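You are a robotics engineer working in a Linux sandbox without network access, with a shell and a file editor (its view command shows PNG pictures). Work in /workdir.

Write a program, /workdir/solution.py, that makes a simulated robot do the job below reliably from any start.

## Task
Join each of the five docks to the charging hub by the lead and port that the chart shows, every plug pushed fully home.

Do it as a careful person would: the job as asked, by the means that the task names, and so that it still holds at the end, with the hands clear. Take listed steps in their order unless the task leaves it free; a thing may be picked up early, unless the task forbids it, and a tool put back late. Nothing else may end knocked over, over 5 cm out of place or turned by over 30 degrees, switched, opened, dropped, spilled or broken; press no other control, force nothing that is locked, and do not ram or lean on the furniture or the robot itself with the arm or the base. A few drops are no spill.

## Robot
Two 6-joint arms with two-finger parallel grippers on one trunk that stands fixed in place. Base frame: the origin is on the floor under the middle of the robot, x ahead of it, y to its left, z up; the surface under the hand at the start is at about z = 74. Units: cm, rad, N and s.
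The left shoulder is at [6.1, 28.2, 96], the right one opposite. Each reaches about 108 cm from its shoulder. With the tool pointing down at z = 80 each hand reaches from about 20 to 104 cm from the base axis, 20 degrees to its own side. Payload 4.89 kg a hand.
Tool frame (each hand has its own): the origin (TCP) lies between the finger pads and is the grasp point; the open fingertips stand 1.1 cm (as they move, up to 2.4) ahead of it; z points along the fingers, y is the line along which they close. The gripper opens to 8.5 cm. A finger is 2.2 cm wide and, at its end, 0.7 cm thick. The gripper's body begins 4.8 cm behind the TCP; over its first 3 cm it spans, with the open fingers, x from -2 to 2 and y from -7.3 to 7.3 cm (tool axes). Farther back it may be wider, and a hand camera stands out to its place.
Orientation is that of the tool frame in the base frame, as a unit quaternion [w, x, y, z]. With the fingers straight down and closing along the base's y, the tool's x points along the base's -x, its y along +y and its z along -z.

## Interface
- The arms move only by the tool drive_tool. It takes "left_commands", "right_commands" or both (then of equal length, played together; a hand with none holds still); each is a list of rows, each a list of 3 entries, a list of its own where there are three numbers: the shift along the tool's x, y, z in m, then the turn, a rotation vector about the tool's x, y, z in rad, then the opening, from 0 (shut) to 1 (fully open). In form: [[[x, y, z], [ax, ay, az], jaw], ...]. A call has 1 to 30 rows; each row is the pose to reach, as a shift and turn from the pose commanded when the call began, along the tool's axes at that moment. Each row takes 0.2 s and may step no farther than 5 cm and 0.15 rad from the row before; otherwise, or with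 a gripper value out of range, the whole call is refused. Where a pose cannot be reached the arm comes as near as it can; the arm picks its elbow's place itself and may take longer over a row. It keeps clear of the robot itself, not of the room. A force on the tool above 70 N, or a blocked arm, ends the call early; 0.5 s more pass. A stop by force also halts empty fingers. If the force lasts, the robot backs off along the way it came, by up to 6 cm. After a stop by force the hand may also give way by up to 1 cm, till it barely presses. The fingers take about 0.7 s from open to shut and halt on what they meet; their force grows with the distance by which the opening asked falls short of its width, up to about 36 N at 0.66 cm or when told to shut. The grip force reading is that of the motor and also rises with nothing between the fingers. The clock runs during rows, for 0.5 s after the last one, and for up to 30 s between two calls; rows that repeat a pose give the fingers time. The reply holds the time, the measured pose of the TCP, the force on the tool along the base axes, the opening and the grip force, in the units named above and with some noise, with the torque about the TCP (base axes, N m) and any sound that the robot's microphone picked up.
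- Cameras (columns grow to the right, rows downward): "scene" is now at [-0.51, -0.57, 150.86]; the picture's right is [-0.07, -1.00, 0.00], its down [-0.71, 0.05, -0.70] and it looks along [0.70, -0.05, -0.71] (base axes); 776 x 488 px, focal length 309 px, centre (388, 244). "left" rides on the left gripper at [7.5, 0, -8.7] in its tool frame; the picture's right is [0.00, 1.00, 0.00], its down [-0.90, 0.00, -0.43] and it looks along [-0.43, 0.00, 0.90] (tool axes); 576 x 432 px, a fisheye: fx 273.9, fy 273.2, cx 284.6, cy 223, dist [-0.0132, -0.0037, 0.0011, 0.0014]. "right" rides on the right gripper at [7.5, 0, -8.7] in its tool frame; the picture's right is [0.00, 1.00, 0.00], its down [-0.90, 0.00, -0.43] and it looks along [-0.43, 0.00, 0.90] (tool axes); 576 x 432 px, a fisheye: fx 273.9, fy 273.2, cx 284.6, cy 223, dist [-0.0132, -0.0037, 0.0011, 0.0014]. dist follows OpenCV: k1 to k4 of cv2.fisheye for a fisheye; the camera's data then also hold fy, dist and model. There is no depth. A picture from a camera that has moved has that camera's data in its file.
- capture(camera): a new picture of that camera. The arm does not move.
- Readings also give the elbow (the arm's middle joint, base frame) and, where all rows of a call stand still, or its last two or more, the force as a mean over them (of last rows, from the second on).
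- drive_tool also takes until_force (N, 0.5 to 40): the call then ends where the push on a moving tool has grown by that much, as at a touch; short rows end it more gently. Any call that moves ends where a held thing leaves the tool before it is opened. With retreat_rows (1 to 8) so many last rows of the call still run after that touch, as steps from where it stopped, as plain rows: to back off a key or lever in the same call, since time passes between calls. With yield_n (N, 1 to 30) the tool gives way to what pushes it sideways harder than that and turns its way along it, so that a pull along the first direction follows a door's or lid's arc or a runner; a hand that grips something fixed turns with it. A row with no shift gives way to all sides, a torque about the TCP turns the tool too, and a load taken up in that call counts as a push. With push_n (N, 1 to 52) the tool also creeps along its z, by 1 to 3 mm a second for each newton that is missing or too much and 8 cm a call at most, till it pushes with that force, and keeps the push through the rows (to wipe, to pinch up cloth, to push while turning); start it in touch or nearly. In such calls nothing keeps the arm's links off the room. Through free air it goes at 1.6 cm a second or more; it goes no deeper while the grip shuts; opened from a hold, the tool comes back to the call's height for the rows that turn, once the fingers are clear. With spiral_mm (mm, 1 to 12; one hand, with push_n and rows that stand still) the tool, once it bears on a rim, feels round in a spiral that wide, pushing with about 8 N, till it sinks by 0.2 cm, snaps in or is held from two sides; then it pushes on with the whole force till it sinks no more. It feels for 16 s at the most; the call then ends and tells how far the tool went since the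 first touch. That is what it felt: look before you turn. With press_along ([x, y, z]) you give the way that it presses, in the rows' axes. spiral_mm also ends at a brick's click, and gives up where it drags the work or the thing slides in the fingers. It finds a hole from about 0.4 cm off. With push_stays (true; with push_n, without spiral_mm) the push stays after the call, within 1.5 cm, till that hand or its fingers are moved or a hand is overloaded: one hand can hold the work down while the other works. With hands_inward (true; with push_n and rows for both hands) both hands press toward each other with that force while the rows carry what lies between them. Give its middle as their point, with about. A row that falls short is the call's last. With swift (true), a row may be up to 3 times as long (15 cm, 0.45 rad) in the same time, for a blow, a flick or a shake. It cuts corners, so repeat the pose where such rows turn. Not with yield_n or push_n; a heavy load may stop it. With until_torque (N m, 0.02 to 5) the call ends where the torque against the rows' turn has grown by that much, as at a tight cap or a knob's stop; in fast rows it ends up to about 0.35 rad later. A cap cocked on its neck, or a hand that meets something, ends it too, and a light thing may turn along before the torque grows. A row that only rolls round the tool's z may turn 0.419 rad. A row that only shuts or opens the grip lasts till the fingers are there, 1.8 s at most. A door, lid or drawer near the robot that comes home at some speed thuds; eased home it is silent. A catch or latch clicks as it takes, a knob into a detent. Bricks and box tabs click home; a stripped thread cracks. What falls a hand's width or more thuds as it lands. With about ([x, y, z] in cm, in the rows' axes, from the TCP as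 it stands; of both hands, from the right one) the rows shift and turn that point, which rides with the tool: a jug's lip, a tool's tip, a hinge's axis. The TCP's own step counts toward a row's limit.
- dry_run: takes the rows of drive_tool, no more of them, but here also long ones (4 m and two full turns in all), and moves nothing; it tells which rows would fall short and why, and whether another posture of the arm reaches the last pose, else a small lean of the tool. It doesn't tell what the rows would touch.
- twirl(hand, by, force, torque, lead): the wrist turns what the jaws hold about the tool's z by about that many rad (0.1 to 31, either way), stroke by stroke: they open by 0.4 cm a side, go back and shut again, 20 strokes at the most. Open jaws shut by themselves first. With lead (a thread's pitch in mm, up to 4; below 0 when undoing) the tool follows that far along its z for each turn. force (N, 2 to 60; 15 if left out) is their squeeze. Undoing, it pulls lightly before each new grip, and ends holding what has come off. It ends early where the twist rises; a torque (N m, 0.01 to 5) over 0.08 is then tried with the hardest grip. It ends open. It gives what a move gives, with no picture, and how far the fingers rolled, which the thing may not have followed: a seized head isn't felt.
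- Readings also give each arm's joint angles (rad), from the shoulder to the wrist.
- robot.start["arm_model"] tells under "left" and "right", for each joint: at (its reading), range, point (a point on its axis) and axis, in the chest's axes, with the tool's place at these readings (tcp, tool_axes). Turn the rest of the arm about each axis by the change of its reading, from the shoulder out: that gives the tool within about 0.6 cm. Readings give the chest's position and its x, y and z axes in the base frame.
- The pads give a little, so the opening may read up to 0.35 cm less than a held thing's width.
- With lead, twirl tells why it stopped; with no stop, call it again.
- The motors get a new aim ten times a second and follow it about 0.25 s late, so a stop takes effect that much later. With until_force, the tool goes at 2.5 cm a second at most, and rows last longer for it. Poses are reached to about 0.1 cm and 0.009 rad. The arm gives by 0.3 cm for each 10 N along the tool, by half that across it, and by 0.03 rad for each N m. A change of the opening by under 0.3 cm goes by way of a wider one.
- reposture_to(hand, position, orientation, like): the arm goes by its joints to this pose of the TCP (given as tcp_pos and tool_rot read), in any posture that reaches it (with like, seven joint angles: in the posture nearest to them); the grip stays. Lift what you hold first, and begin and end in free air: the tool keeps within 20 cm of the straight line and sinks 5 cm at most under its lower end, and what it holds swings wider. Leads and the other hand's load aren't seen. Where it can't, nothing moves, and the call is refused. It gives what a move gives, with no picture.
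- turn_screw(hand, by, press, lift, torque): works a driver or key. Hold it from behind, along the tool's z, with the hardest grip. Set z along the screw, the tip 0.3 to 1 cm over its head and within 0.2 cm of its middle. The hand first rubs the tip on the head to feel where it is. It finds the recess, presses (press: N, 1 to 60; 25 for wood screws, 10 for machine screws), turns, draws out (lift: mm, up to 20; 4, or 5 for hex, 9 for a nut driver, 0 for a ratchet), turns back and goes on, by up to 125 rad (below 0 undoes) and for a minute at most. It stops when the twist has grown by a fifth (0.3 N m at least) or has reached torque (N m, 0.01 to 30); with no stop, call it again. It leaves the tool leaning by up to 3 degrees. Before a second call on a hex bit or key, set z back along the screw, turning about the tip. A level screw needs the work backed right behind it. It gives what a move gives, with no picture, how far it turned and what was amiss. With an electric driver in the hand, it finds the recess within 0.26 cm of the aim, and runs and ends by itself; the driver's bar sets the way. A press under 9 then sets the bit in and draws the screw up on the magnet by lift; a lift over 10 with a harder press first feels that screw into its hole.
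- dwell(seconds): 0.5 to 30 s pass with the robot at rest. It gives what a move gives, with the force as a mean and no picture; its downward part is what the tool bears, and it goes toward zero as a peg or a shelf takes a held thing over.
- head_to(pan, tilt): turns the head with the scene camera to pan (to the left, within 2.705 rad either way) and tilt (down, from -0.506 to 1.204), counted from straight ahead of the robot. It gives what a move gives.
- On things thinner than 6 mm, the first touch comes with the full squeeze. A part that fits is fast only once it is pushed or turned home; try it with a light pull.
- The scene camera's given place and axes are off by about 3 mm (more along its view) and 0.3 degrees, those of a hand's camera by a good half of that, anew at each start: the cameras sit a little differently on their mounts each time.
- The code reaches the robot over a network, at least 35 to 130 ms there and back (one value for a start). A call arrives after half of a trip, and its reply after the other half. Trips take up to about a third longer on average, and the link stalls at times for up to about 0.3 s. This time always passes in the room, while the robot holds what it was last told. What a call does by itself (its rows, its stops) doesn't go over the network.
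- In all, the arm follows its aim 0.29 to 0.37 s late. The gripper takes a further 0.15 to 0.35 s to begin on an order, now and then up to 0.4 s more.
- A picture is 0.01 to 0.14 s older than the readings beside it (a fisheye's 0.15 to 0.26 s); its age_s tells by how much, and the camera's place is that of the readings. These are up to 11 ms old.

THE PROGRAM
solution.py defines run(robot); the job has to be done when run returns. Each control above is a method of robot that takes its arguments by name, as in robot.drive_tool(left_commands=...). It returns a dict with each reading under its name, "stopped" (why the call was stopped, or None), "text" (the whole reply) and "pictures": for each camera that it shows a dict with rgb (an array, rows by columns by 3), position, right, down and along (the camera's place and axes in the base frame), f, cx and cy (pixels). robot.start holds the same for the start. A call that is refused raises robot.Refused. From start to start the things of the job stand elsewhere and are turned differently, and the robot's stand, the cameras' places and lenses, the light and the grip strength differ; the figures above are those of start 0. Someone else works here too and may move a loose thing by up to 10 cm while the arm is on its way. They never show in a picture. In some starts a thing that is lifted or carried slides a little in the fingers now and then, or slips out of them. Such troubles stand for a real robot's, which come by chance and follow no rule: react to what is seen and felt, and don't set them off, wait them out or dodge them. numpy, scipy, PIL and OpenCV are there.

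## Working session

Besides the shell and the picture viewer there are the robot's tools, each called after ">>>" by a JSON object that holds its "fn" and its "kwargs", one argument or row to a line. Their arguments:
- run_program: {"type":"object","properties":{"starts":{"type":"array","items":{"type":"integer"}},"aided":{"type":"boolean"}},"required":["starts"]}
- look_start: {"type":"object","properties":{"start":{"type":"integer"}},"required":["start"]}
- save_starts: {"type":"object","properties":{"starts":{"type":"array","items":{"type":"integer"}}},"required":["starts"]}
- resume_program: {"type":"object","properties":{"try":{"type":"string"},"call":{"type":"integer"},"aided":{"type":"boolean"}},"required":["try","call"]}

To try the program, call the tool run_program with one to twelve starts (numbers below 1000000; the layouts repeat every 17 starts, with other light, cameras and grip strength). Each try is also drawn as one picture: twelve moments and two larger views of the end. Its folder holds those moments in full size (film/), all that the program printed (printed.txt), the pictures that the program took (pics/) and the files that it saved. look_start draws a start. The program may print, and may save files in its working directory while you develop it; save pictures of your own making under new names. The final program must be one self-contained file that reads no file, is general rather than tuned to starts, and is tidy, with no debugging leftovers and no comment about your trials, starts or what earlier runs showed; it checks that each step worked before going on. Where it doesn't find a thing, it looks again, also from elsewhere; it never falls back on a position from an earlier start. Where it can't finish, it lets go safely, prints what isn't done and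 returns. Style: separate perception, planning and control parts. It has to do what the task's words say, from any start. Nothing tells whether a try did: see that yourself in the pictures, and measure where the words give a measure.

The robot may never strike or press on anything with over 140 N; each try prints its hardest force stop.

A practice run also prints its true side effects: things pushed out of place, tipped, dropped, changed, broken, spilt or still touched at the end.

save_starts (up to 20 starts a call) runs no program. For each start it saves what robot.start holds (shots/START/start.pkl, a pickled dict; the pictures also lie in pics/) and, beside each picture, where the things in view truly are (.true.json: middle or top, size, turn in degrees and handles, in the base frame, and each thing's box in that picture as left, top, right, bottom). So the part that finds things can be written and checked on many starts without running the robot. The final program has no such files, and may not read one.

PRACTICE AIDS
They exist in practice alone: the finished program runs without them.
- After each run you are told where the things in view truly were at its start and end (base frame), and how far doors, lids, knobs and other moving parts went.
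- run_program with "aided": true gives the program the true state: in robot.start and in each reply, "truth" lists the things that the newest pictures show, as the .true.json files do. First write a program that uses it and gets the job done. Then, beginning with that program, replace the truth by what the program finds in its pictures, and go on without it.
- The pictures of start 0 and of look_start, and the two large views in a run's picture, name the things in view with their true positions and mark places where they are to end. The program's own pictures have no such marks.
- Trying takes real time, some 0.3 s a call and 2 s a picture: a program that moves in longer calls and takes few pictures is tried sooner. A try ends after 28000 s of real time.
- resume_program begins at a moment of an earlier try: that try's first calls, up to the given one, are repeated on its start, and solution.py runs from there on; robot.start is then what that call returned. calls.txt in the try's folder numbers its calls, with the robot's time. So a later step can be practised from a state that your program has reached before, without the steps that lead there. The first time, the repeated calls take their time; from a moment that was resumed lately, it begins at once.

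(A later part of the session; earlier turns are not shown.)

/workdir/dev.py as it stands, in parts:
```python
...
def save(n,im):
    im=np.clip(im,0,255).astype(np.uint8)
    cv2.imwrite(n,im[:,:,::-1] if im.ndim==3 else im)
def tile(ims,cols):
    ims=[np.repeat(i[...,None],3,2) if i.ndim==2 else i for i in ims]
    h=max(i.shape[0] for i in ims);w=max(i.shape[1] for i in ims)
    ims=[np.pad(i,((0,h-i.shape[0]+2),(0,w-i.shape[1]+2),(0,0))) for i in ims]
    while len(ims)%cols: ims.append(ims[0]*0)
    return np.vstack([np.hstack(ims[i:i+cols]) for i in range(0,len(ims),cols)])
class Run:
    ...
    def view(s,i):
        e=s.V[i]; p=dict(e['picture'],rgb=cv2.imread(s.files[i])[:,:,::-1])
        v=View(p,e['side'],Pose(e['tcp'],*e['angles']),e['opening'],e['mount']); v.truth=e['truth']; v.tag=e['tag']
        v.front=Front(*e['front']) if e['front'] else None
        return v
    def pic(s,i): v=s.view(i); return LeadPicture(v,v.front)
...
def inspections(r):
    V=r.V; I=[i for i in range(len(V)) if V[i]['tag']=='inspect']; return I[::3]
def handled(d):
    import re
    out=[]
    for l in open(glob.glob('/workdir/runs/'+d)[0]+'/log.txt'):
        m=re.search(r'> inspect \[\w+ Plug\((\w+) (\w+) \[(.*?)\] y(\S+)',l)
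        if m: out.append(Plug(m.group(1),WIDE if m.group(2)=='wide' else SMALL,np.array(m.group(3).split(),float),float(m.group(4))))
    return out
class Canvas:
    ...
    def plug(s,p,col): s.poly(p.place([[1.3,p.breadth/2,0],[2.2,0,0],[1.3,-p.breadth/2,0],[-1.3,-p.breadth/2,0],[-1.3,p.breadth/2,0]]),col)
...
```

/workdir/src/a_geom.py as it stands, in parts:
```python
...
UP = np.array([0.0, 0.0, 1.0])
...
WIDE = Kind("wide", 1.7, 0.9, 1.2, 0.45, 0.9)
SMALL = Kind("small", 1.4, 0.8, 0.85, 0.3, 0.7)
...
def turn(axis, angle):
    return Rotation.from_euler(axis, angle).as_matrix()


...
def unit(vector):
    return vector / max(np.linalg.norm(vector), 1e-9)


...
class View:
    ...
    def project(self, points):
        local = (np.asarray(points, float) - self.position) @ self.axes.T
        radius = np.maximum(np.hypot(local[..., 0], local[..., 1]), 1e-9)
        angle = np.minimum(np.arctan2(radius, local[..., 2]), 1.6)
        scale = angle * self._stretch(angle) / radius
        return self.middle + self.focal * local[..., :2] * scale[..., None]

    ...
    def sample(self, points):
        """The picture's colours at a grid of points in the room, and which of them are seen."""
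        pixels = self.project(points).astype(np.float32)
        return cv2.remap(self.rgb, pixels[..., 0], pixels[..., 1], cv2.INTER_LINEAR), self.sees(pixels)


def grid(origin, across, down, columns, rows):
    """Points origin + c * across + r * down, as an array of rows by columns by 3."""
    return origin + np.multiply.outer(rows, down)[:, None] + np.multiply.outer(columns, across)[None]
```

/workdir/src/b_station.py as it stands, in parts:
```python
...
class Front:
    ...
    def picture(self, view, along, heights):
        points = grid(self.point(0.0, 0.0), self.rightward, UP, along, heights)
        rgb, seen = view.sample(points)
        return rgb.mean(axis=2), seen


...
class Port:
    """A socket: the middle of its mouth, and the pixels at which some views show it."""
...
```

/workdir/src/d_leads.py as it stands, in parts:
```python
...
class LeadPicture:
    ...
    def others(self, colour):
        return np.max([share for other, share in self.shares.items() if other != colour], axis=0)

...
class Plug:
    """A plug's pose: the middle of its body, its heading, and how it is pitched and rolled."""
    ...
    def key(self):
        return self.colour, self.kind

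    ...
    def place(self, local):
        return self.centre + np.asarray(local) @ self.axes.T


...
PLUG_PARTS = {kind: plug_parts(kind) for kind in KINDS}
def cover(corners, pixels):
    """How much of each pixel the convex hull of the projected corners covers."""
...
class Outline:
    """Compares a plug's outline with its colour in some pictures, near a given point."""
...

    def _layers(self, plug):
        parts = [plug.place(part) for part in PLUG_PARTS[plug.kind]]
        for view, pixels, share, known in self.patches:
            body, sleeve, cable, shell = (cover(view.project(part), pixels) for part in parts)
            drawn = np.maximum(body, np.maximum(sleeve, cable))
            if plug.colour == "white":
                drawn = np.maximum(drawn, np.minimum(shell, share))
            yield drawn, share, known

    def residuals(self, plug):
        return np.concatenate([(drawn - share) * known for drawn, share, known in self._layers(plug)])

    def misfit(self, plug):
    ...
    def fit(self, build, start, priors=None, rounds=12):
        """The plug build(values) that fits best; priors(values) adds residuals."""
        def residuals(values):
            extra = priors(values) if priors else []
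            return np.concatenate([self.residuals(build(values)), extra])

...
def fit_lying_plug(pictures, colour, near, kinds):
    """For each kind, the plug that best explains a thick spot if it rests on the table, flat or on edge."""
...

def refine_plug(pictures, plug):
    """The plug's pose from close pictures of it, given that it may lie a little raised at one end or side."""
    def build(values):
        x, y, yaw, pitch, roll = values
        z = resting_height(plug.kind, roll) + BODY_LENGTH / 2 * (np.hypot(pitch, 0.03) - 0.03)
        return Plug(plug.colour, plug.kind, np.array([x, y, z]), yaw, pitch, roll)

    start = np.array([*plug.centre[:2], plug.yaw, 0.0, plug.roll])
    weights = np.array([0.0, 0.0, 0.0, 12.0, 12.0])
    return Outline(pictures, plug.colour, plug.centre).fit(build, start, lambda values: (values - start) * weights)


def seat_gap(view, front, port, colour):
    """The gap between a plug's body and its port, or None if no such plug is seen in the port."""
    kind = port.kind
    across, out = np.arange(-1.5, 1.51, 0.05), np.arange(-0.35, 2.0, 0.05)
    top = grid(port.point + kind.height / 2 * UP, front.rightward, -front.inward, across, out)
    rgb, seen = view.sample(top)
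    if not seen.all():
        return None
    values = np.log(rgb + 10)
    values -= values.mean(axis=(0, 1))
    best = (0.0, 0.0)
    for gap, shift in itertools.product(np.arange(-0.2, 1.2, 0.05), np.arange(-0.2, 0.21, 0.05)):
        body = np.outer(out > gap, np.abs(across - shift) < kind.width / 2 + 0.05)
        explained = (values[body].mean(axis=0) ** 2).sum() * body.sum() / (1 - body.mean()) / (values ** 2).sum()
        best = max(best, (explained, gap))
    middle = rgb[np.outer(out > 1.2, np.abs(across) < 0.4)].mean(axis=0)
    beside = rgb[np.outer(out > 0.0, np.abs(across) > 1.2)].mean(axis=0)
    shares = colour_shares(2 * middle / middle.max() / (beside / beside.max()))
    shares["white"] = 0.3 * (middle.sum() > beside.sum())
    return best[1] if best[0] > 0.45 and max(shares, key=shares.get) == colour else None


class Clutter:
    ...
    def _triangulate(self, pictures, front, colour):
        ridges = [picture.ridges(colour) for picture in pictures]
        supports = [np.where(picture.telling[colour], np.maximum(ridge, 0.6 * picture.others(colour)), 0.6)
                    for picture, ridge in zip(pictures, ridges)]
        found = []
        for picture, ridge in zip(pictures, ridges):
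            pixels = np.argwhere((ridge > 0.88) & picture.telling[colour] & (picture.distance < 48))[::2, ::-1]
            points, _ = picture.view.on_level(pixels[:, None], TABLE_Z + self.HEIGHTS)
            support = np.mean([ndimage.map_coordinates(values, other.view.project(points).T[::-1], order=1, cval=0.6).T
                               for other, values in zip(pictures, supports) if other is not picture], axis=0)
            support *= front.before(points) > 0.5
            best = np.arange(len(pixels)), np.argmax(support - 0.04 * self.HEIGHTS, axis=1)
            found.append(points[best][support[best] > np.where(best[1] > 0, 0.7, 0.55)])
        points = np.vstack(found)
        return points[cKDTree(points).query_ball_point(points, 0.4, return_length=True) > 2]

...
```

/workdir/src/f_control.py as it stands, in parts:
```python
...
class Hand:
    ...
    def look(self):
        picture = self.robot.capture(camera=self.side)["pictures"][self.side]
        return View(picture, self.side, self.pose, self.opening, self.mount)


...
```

View /workdir/v/a.png

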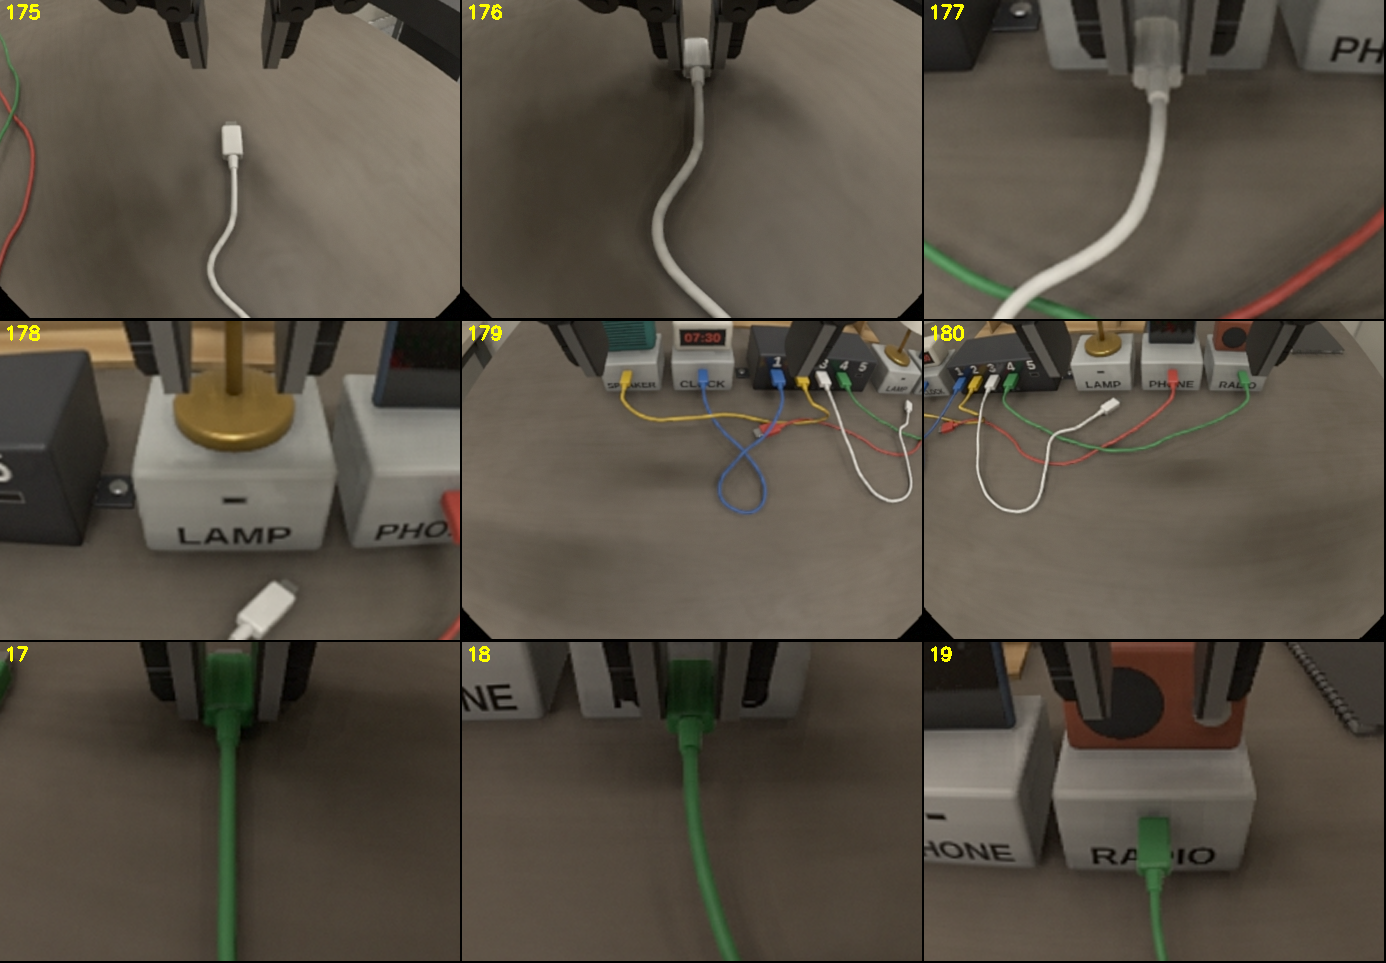

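```bash
cd /workdir && python3 - <<'E'
s=open('src/d_leads.py').read()
i=s.index('def refine_plug'); j=s.index('def seat_gap')
s=s[:i]+'''def refine_plug(pictures, plug):
    """A plug that was fitted as resting on the table, or a tilted or raised one if that fits clearly better."""
    def build(values):
        return Plug(plug.colour, plug.kind, values[:3], *values[3:])

    def raised(rise):
        start = np.array([*plug.centre, plug.yaw, 0.0, plug.roll])
        towards = unit(pictures[0].view.position - plug.centre)
        start[:3] += rise * towards / towards[2]
        outline = Outline(pictures, plug.colour, start[:3])
        return outline.fit(build, start, lambda values: (values - start)[4:] * 10.0, rounds=16)

    free = min(map(raised, (0.0, 1.0, 2.0) if plug.misfit > 0.15 else (0.0,)), key=lambda fit: fit.misfit)
    return free if free.misfit < plug.misfit - max(0.02, 0.45 * plug.misfit) else plug


'''+s[j:]
s=s.replace("np.maximum(ridge, 0.6 * picture.others(colour))","np.maximum(ridge, 0.5 * picture.others(colour))")
open('src/d_leads.py','w').write(s)
E
cat > t5.py <<'E'
from dev import *
import sys,time
# plug fits against truth
for d in sys.argv[1:]:
  r=Run(d); last=None
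  for i,p0 in zip(inspections(r),handled(d)):
    if last is not None and any(q.key==p0.key and np.linalg.norm(q.centre-p0.centre)<0.5 for q in last): continue
    last=(last or [])+[p0]
    pics=[r.pic(j) for j in range(i,i+3)]
    t=[t for t in pics[1].view.truth if t['name']==f'{p0.colour} {p0.kind.name} plug']
    if not t: continue
    t=t[0]
    a=fit_lying_plug(pics,p0.colour,p0.centre,[p0.kind])[p0.kind]
    b=Outline(pics,a.colour,a.centre).fit(lambda v:Plug(a.colour,a.kind,v[:3],*v[3:]),[*a.centre,a.yaw,0,a.roll],lambda v:(v[4:]-[0,a.roll])*10,rounds=16)
    c=refine_plug(pics,a)
    T=np.array(t['centre']); e=lambda p:np.round((p.centre-T)@turn('z',p.yaw),2)
    if abs(T[2]-74.45)>0.07 or t['tilt']!=90 or c is not a or a.misfit>0.08 or np.abs(e(a)-[-.07,0,0]).max()>0.12: print(d[9:],i,p0.colour[0]+p0.kind.name[0],'Tz',T[2],t['tilt'],t['foot_top_z'],'flat',e(a),f'r{a.roll:.1f} m{a.misfit:.2f}','free',e(b),f'p{b.pitch:.2f} r{b.roll:.2f} m{b.misfit:.2f}','' if c is a else f'-> {e(c)} m{c.misfit:.2f}')
E
time python3 t5.py 009_start0 009_start1 009_start15 009_start4
```

```text
0 13 bs Tz 74.4 90 [74.0, 74.8] flat [0.13 0.02 0.  ] r0.0 m0.03 free [0.07 0.03 0.08] p-0.01 r0.03 m0.02 
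0 22 gs Tz 74.4 90 [74.0, 74.8] flat [0.08 0.03 0.  ] r0.0 m0.03 free [0.07 0.03 0.01] p0.00 r0.11 m0.03 
0 31 ws Tz 74.4 90 [74.0, 74.8] flat [ 0.13 -0.05  0.  ] r0.0 m0.07 free [ 0.07 -0.01  0.1 ] p0.02 r0.12 m0.05 
0 40 rs Tz 74.4 90 [74.0, 74.8] flat [0.08 0.01 0.  ] r0.0 m0.05 free [ 0.09  0.01 -0.02] p0.02 r0.17 m0.04 
0 85 ys Tz 74.4 90 [74.0, 74.8] flat [ 0.11 -0.06  0.  ] r0.0 m0.03 free [ 0.11 -0.05 -0.01] p0.02 r0.13 m0.03 
1 20 gs Tz 74.4 90 [74.0, 74.8] flat [0.2 0.1 0. ] r0.0 m0.02 free [0.19 0.1  0.01] p0.01 r0.11 m0.02 
1 29 bs Tz 74.4 90 [74.0, 74.8] flat [0.19 0.04 0.  ] r0.0 m0.03 free [0.12 0.04 0.08] p-0.01 r0.01 m0.03 
1 47 ys Tz 74.4 90 [74.0, 74.8] flat [0.12 0.06 0.  ] r0.0 m0.03 free [0.1  0.06 0.02] p-0.01 r0.09 m0.03 
1 70 rs Tz 74.4 90 [74.0, 74.8] flat [0.09 0.17 0.  ] r0.0 m0.05 free [ 0.1   0.17 -0.02] p0.04 r-0.12 m0.04 
1 79 ws Tz 74.4 90 [74.0, 74.8] flat [0.17 0.1  0.  ] r0.0 m0.11 free [0.07 0.1  0.16] p0.02 r-0.32 m0.08 
1 88 ww Tz 74.4 90 [74.0, 74.9] flat [-0.03  0.14  0.05] r0.0 m0.14 free [-0.07  0.12  0.13] p0.02 r-0.12 m0.13 
1 103 ww Tz 74.4 90 [74.0, 74.9] flat [0.04 0.06 0.05] r0.0 m0.09 free [-0.01  0.06  0.13] p0.04 r-0.03 m0.08 
1 112 yw Tz 74.8 90 [74.0, 75.6] flat [ 0.   -0.3  -0.35] r0.0 m0.24 free [-0.02 -0.06 -0.05] p0.02 r0.15 m0.20 
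15 13 gs Tz 74.4 90 [74.0, 74.8] flat [0.13 0.08 0.  ] r0.0 m0.04 free [0.12 0.08 0.02] p0.01 r-0.04 m0.04 
15 22 bs Tz 74.4 90 [74.0, 74.8] flat [ 0.17 -0.02  0.  ] r0.0 m0.02 free [0.12 0.01 0.06] p-0.02 r0.06 m0.01 
15 37 rw Tz 74.4 90 [74.0, 74.9] flat [ 0.38 -4.45  0.05] r0.0 m0.33 free [ 0.31 -4.42 -0.13] p0.09 r-0.61 m0.17 -> [ 0.31 -4.42 -0.13] m0.17
15 46 ws Tz 74.4 90 [74.0, 74.8] flat [0.24 0.   0.  ] r0.0 m0.08 free [0.15 0.03 0.13] p0.01 r0.20 m0.06 
15 52 gw Tz 74.4 90 [74.0, 74.9] flat [ 0.05 -0.03  0.05] r0.0 m0.02 free [ 0.04 -0.02  0.07] p0.02 r0.05 m0.02 
15 61 ys Tz 74.4 90 [74.0, 74.9] flat [ 0.13 -0.05  0.  ] r0.0 m0.05 free [ 0.11 -0.01  0.05] p0.02 r0.17 m0.03 
15 94 ww Tz 74.4 90 [74.0, 74.9] flat [ 0.06 -0.02  0.05] r0.0 m0.07 free [-0.02 -0.    0.17] p0.01 r0.19 m0.05 
15 103 ws Tz 74.4 90 [74.0, 74.8] flat [0.12 0.07 0.  ] r0.0 m0.09 free [ 0.03 -0.07  0.24] p-0.03 r-0.33 m0.05 -> [ 0.03 -0.07  0.24] m0.05
15 109 ws Tz 74.4 90 [74.0, 74.8] flat [0.1  0.09 0.  ] r0.0 m0.12 free [-0.01 -0.1   0.3 ] p-0.04 r-0.41 m0.05 -> [-0.01 -0.1   0.3 ] m0.05
15 115 ws Tz 74.4 90 [74.0, 74.8] flat [0.17 0.14 0.  ] r0.0 m0.13 free [ 0.07 -0.03  0.3 ] p-0.04 r-0.46 m0.05 -> [ 0.07 -0.03  0.3 ] m0.05
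15 121 rw Tz 74.5 89 [74.0, 75.0] flat [-0.08 -0.04 -0.05] r0.0 m0.10 free [-0.07 -0.01 -0.03] p0.03 r0.22 m0.08 
15 126 ws Tz 74.4 90 [74.0, 74.8] flat [0.09 0.11 0.  ] r0.0 m0.12 free [ 0.1  -0.13  0.36] p-0.09 r-0.42 m0.05 -> [ 0.1  -0.13  0.36] m0.05
15 132 ws Tz 74.4 90 [74.0, 74.8] flat [0.18 0.07 0.  ] r0.0 m0.16 free [ 0.08 -0.14  0.36] p-0.05 r-0.50 m0.07 -> [ 0.08 -0.14  0.36] m0.07
15 143 ws Tz 74.4 90 [74.0, 74.8] flat [0.04 0.19 0.  ] r0.0 m0.15 free [ 0.11 -0.07  0.39] p-0.10 r-0.47 m0.06 -> [ 0.11 -0.07  0.39] m0.06
15 149 ws Tz 74.4 90 [74.0, 74.8] flat [0.16 0.12 0.  ] r0.0 m0.15 free [ 0.04 -0.06  0.33] p-0.05 r-0.48 m0.06 -> [ 0.04 -0.06  0.33] m0.06
15 160 ws Tz 74.4 90 [74.0, 74.8] flat [0.04 0.12 0.  ] r0.0 m0.16 free [ 0.09 -0.16  0.42] p-0.08 r-0.50 m0.07 -> [ 0.09 -0.16  0.42] m0.07
15 166 ws Tz 74.4 90 [74.0, 74.8] flat [-0.11  0.05  0.  ] r0.0 m0.14 free [ 0.03 -0.07  0.29] p-0.09 r-0.46 m0.07 -> [ 0.03 -0.07  0.29] m0.07
15 172 ws Tz 74.4 90 [74.0, 74.8] flat [-0.    0.12  0.  ] r0.0 m0.15 free [ 0.14 -0.1   0.36] p-0.10 r-0.45 m0.07 -> [ 0.14 -0.1   0.36] m0.07
15 181 ws Tz 74.7 81 [73.9, 75.5] flat [ 0.2   0.32 -0.3 ] r0.0 m0.30 free [0.   0.03 0.14] p0.11 r-0.23 m0.13 -> [-0.01  0.03  0.17] m0.10
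4 13 gs Tz 74.4 90 [74.0, 74.8] flat [ 0.16 -0.01  0.  ] r0.0 m0.03 free [ 0.16 -0.01 -0.  ] p0.00 r0.09 m0.03 
4 22 ws Tz 74.4 90 [74.0, 74.8] flat [ 0.15 -0.    0.  ] r0.0 m0.11 free [0.09 0.01 0.1 ] p0.03 r0.25 m0.09 
4 31 bs Tz 74.5 88 [74.0, 75.1] flat [ 0.13  0.12 -0.1 ] r0.0 m0.03 free [ 0.09  0.06 -0.02] p0.04 r-0.06 m0.02 
4 46 bs Tz 74.6 87 [74.0, 75.2] flat [ 0.13  0.13 -0.2 ] r0.0 m0.18 free [ 0.1   0.01 -0.05] p0.05 r-0.16 m0.14 
4 52 ys Tz 74.4 90 [74.0, 74.8] flat [0.06 0.03 0.  ] r0.0 m0.03 free [0.04 0.02 0.01] p0.02 r-0.10 m0.03 
4 79 ww Tz 74.4 90 [74.0, 74.9] flat [-0.    0.02  0.05] r0.0 m0.08 free [-0.06  0.02  0.14] p0.03 r0.15 m0.07 
4 91 bw Tz 74.5 91 [74.0, 75.0] flat [-0.01 -0.   -0.05] r0.0 m0.03 free [-0.05 -0.04  0.01] p-0.01 r-0.05 m0.02 
4 113 ww Tz 74.4 90 [74.0, 74.9] flat [0.07 0.01 0.05] r0.0 m0.11 free [0.04 0.16 0.33] p-0.06 r0.39 m0.06 
4 119 rs Tz 74.4 90 [74.0, 74.8] flat [0.18 0.05 0.  ] r0.0 m0.13 free [ 0.2   0.04 -0.04] p0.02 r0.15 m0.13 
4 125 rs Tz 74.4 90 [74.0, 74.8] flat [0.15 0.05 0.  ] r0.0 m0.06 free [ 0.19  0.03 -0.05] p0.03 r0.11 m0.05 
4 173 ww Tz 74.4 90 [74.0, 74.9] flat [-0.17 -0.08  0.05] r0.0 m0.15 free [-0.05 -0.05  0.32] p-0.10 r0.43 m0.09 
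4 179 ww Tz 74.4 90 [74.0, 74.9] flat [-0.09  0.02  0.05] r0.0 m0.12 free [-0.03  0.    0.25] p-0.10 r-0.29 m0.09 
4 185 ww Tz 74.4 90 [74.0, 74.9] flat [-0.09 -0.04  0.05] r0.0 m0.14 free [-0.02 -0.09  0.31] p-0.11 r-0.36 m0.09 
4 191 ww Tz 74.4 90 [74.0, 74.9] flat [-0.16 -0.01  0.05] r0.0 m0.14 free [-0.09 -0.06  0.28] p-0.11 r-0.39 m0.09 
4 203 ww Tz 74.4 90 [74.0, 74.9] flat [-0.09 -0.01  0.05] r0.0 m0.13 free [-0.03 -0.07  0.3 ] p-0.11 r-0.38 m0.08 
4 215 ww Tz 74.4 90 [74.0, 74.9] flat [-0.18 -0.04  0.05] r0.0 m0.15 free [-0.1  -0.1   0.31] p-0.12 r-0.39 m0.10 
4 221 ww Tz 74.5 89 [74.0, 75.0] flat [-0.12 -0.01 -0.05] r0.0 m0.14 free [0.07 0.02 0.31] p-0.08 r0.36 m0.08 
4 227 ww Tz 74.6 83 [73.9, 75.4] flat [-0.15 -0.13 -0.15] r0.0 m0.17 free [0.05 0.11 0.24] p0.07 r0.31 m0.09 
4 233 yw Tz 74.4 90 [74.0, 74.9] flat [-0.14  0.02  0.05] r0.0 m0.08 free [-0.15  0.04  0.11] p-0.12 r0.12 m0.07 
4 239 yw Tz 74.4 90 [74.0, 74.9] flat [-0.12 -0.09  0.05] r0.0 m0.08 free [-0.14 -0.1   0.1 ] p-0.12 r-0.13 m0.07 
4 245 ww Tz 74.5 86 [73.9, 75.1] flat [-0.03 -0.1  -0.05] r0.0 m0.14 free [0.09 0.14 0.35] p-0.00 r0.41 m0.05 -> [0.09 0.14 0.35] m0.05
4 262 bs Tz 74.5 88 [74.0, 75.0] flat [ 0.03  0.05 -0.1 ] r0.0 m0.19 free [ 0.03  0.03 -0.08] p0.01 r-0.01 m0.20 
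real	2m10.546s
user	3m22.367s
sys	0m0.296s
```

```bash
cd /workdir && python3 - <<'E'
s=open('src/d_leads.py').read()
old=s[s.index('    def _layers'):s.index('    def residuals(self, plug)')]
new='''    def _layers(self, plug):
        """The expected shares in each picture. A white plug's shell and shaded sides may look white or not."""
        body, sleeve, cable, shell = (plug.place(part) for part in PLUG_PARTS[plug.kind])
        sure, unsure = [body, sleeve, cable], []
        if plug.colour == "white":
            sure, unsure = [body[body[:, 2] > plug.centre[2]], sleeve, cable], [body, shell]
        for view, pixels, share, known in self.patches:
            layers = [cover(view.project(part), pixels) for part in sure]
            layers += [np.minimum(cover(view.project(part), pixels), share) for part in unsure]
            yield np.max(layers, axis=0), share, known

'''
s=s.replace(old,new)
open('src/d_leads.py','w').write(s)
s=open('t5.py').read()
s=s.replace("    if last is not None","    if p0.colour!='white': continue\n    if last is not None").replace("if abs(T[2]-74.45)","if 1 or abs(T[2]-74.45)")
open('t5.py','w').write(s)
E
export OMP_NUM_THREADS=1 OPENBLAS_NUM_THREADS=1; time python3 t5.py 009_start0 009_start1 009_start15 009_start4 | cut -d' ' -f1-3,5,6,9-
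```

```text
0 31 ws 74.4 90 flat [ 0.07 -0.02  0.  ] r0.0 m0.03 free [ 0.04 -0.    0.04] p0.02 r-0.04 m0.02 
0 58 ww 74.4 90 flat [-0.08  0.04  0.05] r0.0 m0.02 free [-0.08  0.04  0.05] p0.01 r-0.01 m0.02 
1 79 ws 74.4 90 flat [0.11 0.1  0.  ] r0.0 m0.04 free [0.05 0.08 0.08] p0.02 r-0.03 m0.03 
1 88 ww 74.4 90 flat [-0.09  0.11  0.05] r0.0 m0.09 free [-0.1   0.1   0.06] p0.02 r0.04 m0.09 
1 103 ww 74.4 90 flat [-0.04  0.05  0.05] r0.0 m0.02 free [-0.06  0.05  0.07] p0.02 r-0.00 m0.02 
15 46 ws 74.4 90 flat [0.18 0.02 0.  ] r0.0 m0.03 free [0.15 0.02 0.05] p0.02 r-0.05 m0.03 
15 94 ww 74.4 90 flat [-0.02 -0.01  0.05] r0.0 m0.02 free [-0.05 -0.01  0.08] p0.02 r-0.04 m0.02 
15 103 ws 74.4 90 flat [0.11 0.   0.  ] r0.0 m0.04 free [ 0.06 -0.11  0.16] p-0.00 r-0.08 m0.02 
15 109 ws 74.4 90 flat [0.08 0.01 0.  ] r0.0 m0.04 free [ 0.03 -0.12  0.18] p0.00 r-0.07 m0.03 
15 115 ws 74.4 90 flat [0.14 0.06 0.  ] r0.0 m0.04 free [ 0.11 -0.04  0.15] p-0.00 r-0.10 m0.03 
15 126 ws 74.4 90 flat [0.13 0.04 0.  ] r0.0 m0.04 free [ 0.14 -0.05  0.15] p-0.01 r-0.13 m0.02 
15 132 ws 74.4 90 flat [ 0.15 -0.    0.  ] r0.0 m0.05 free [ 0.14 -0.1   0.15] p0.01 r-0.15 m0.03 
15 143 ws 74.4 90 flat [0.11 0.11 0.  ] r0.0 m0.04 free [ 0.14 -0.    0.18] p-0.03 r-0.17 m0.02 
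15 149 ws 74.4 90 flat [0.12 0.05 0.  ] r0.0 m0.05 free [ 0.1  -0.05  0.15] p0.00 r-0.13 m0.03 
15 160 ws 74.4 90 flat [0.09 0.04 0.  ] r0.0 m0.05 free [ 0.12 -0.11  0.2 ] p-0.01 r-0.16 m0.03 
15 166 ws 74.4 90 flat [ 0.04 -0.01  0.  ] r0.0 m0.03 free [ 0.09 -0.07  0.11] p-0.01 r-0.07 m0.03 
15 172 ws 74.4 90 flat [0.13 0.03 0.  ] r0.0 m0.04 free [ 0.18 -0.08  0.16] p-0.01 r-0.07 m0.03 
15 181 ws 74.7 81 flat [ 0.17  0.22 -0.3 ] r0.0 m0.24 free [ 0.02 -0.01  0.07] p0.14 r0.02 m0.10 -> [ 0.03 -0.01  0.07] m0.07
4 22 ws 74.4 90 flat [0.09 0.02 0.  ] r0.0 m0.04 free [0.07 0.01 0.02] p0.03 r-0.05 m0.03 
4 79 ww 74.4 90 flat [-0.09  0.03  0.05] r0.0 m0.03 free [-0.08  0.03  0.05] p0.03 r-0.01 m0.03 
4 113 ww 74.4 90 flat [0.05 0.08 0.05] r0.0 m0.03 free [0.05 0.09 0.11] p0.01 r0.11 m0.03 
4 173 ww 74.4 90 flat [-0.01 -0.05  0.05] r0.0 m0.03 free [ 0.01 -0.04  0.06] p0.01 r0.02 m0.03 
4 179 ww 74.4 90 flat [0.04 0.01 0.05] r0.0 m0.03 free [0.02 0.01 0.02] p0.01 r0.01 m0.03 
4 185 ww 74.4 90 flat [ 0.04 -0.08  0.05] r0.0 m0.04 free [ 0.07 -0.09  0.08] p0.00 r-0.02 m0.03 
4 191 ww 74.4 90 flat [-0.01 -0.06  0.05] r0.0 m0.03 free [ 0.01 -0.07  0.1 ] p-0.01 r-0.06 m0.03 
4 203 ww 74.4 90 flat [ 0.04 -0.06  0.05] r0.0 m0.03 free [ 0.06 -0.08  0.1 ] p-0.01 r-0.04 m0.03 
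4 215 ww 74.4 90 flat [-0.03 -0.08  0.05] r0.0 m0.04 free [-0.01 -0.09  0.07] p0.00 r-0.02 m0.04 
4 221 ww 74.5 89 flat [-0.    0.   -0.05] r0.0 m0.04 free [0.1  0.02 0.05] p0.04 r0.00 m0.03 
4 227 ww 74.6 83 flat [-0.06 -0.08 -0.15] r0.0 m0.12 free [0.07 0.09 0.07] p0.13 r0.05 m0.07 
4 245 ww 74.5 86 flat [ 0.04 -0.01 -0.05] r0.0 m0.05 free [0.11 0.13 0.14] p0.08 r0.07 m0.03 -> [0.11 0.13 0.14] m0.03
real	0m44.012s
user	0m43.911s
sys	0m0.112s
```

```bash
cd /workdir && cat > t6.py <<'E'
from dev import *
import sys,re
def gap2(view, front, port, colour):
    kind = port.kind
    across, out = np.arange(-1.5, 1.51, 0.05), np.arange(-0.35, 2.0, 0.05)
    top = grid(port.point + kind.height / 2 * UP, front.rightward, -front.inward, across, out)
    rgb, seen = view.sample(top)
    return rgb
ims=[]
for d in sys.argv[1:]:
    r=Run(d); key=None; res=[]
    for l in open(r.d+'/log.txt'):
        m=re.search(r'> (check_seat|secure) \[\w+ \[(\w+) (\w+)',l)
        if m: key=m.group(2),m.group(3)
        m=re.search(r'look(\d+)',l)
        if m and r.V[int(m.group(1))]['tag'] in('check_seat','secure'):
            v=r.view(int(m.group(1))); port=Port(WIDE if key[1]=='wide' else SMALL,r.log['wiring'][key])
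            g=seat_gap(v,v.front,port,key[0]); res.append(f"{key[0][0]}{key[1][0]}:{g if g is None else round(g,2)}")
            ims.append(cv2.resize(gap2(v,v.front,port,key[0]),None,fx=2,fy=2))
    print(d,' '.join(res))
save('v/a.png',tile(ims,11))
E
python3 t6.py 009_start0 009_start1 009_start15 009_start4
```

```text
009_start0 bs:0.05 gs:-0.05 ws:0.1 rs:0.05 rw:0.1 ww:-0.0 gw:0.1 bw:0.05 ys:0.1 yw:-0.0 ys:0.1 bs:0.1 bw:0.05 yw:0.05 ww:-0.0 gw:0.05 rw:0.1 ws:0.15 rs:-0.0 gs:-0.1
009_start1 gs:-0.0 bs:0.1 bw:0.05 ys:0.1 rw:0.05 rs:-0.0 ws:0.1 gw:0.05 ww:0.05
009_start15 gs:-0.1 bs:0.05 rs:0.05 gw:0.1 ys:0.1 bw:0.15 yw:0.1 ww:-0.0 ws:None
009_start4 gs:None ws:0.1 gw:-0.0 ys:0.05 rs:-0.0 rw:-0.0
```

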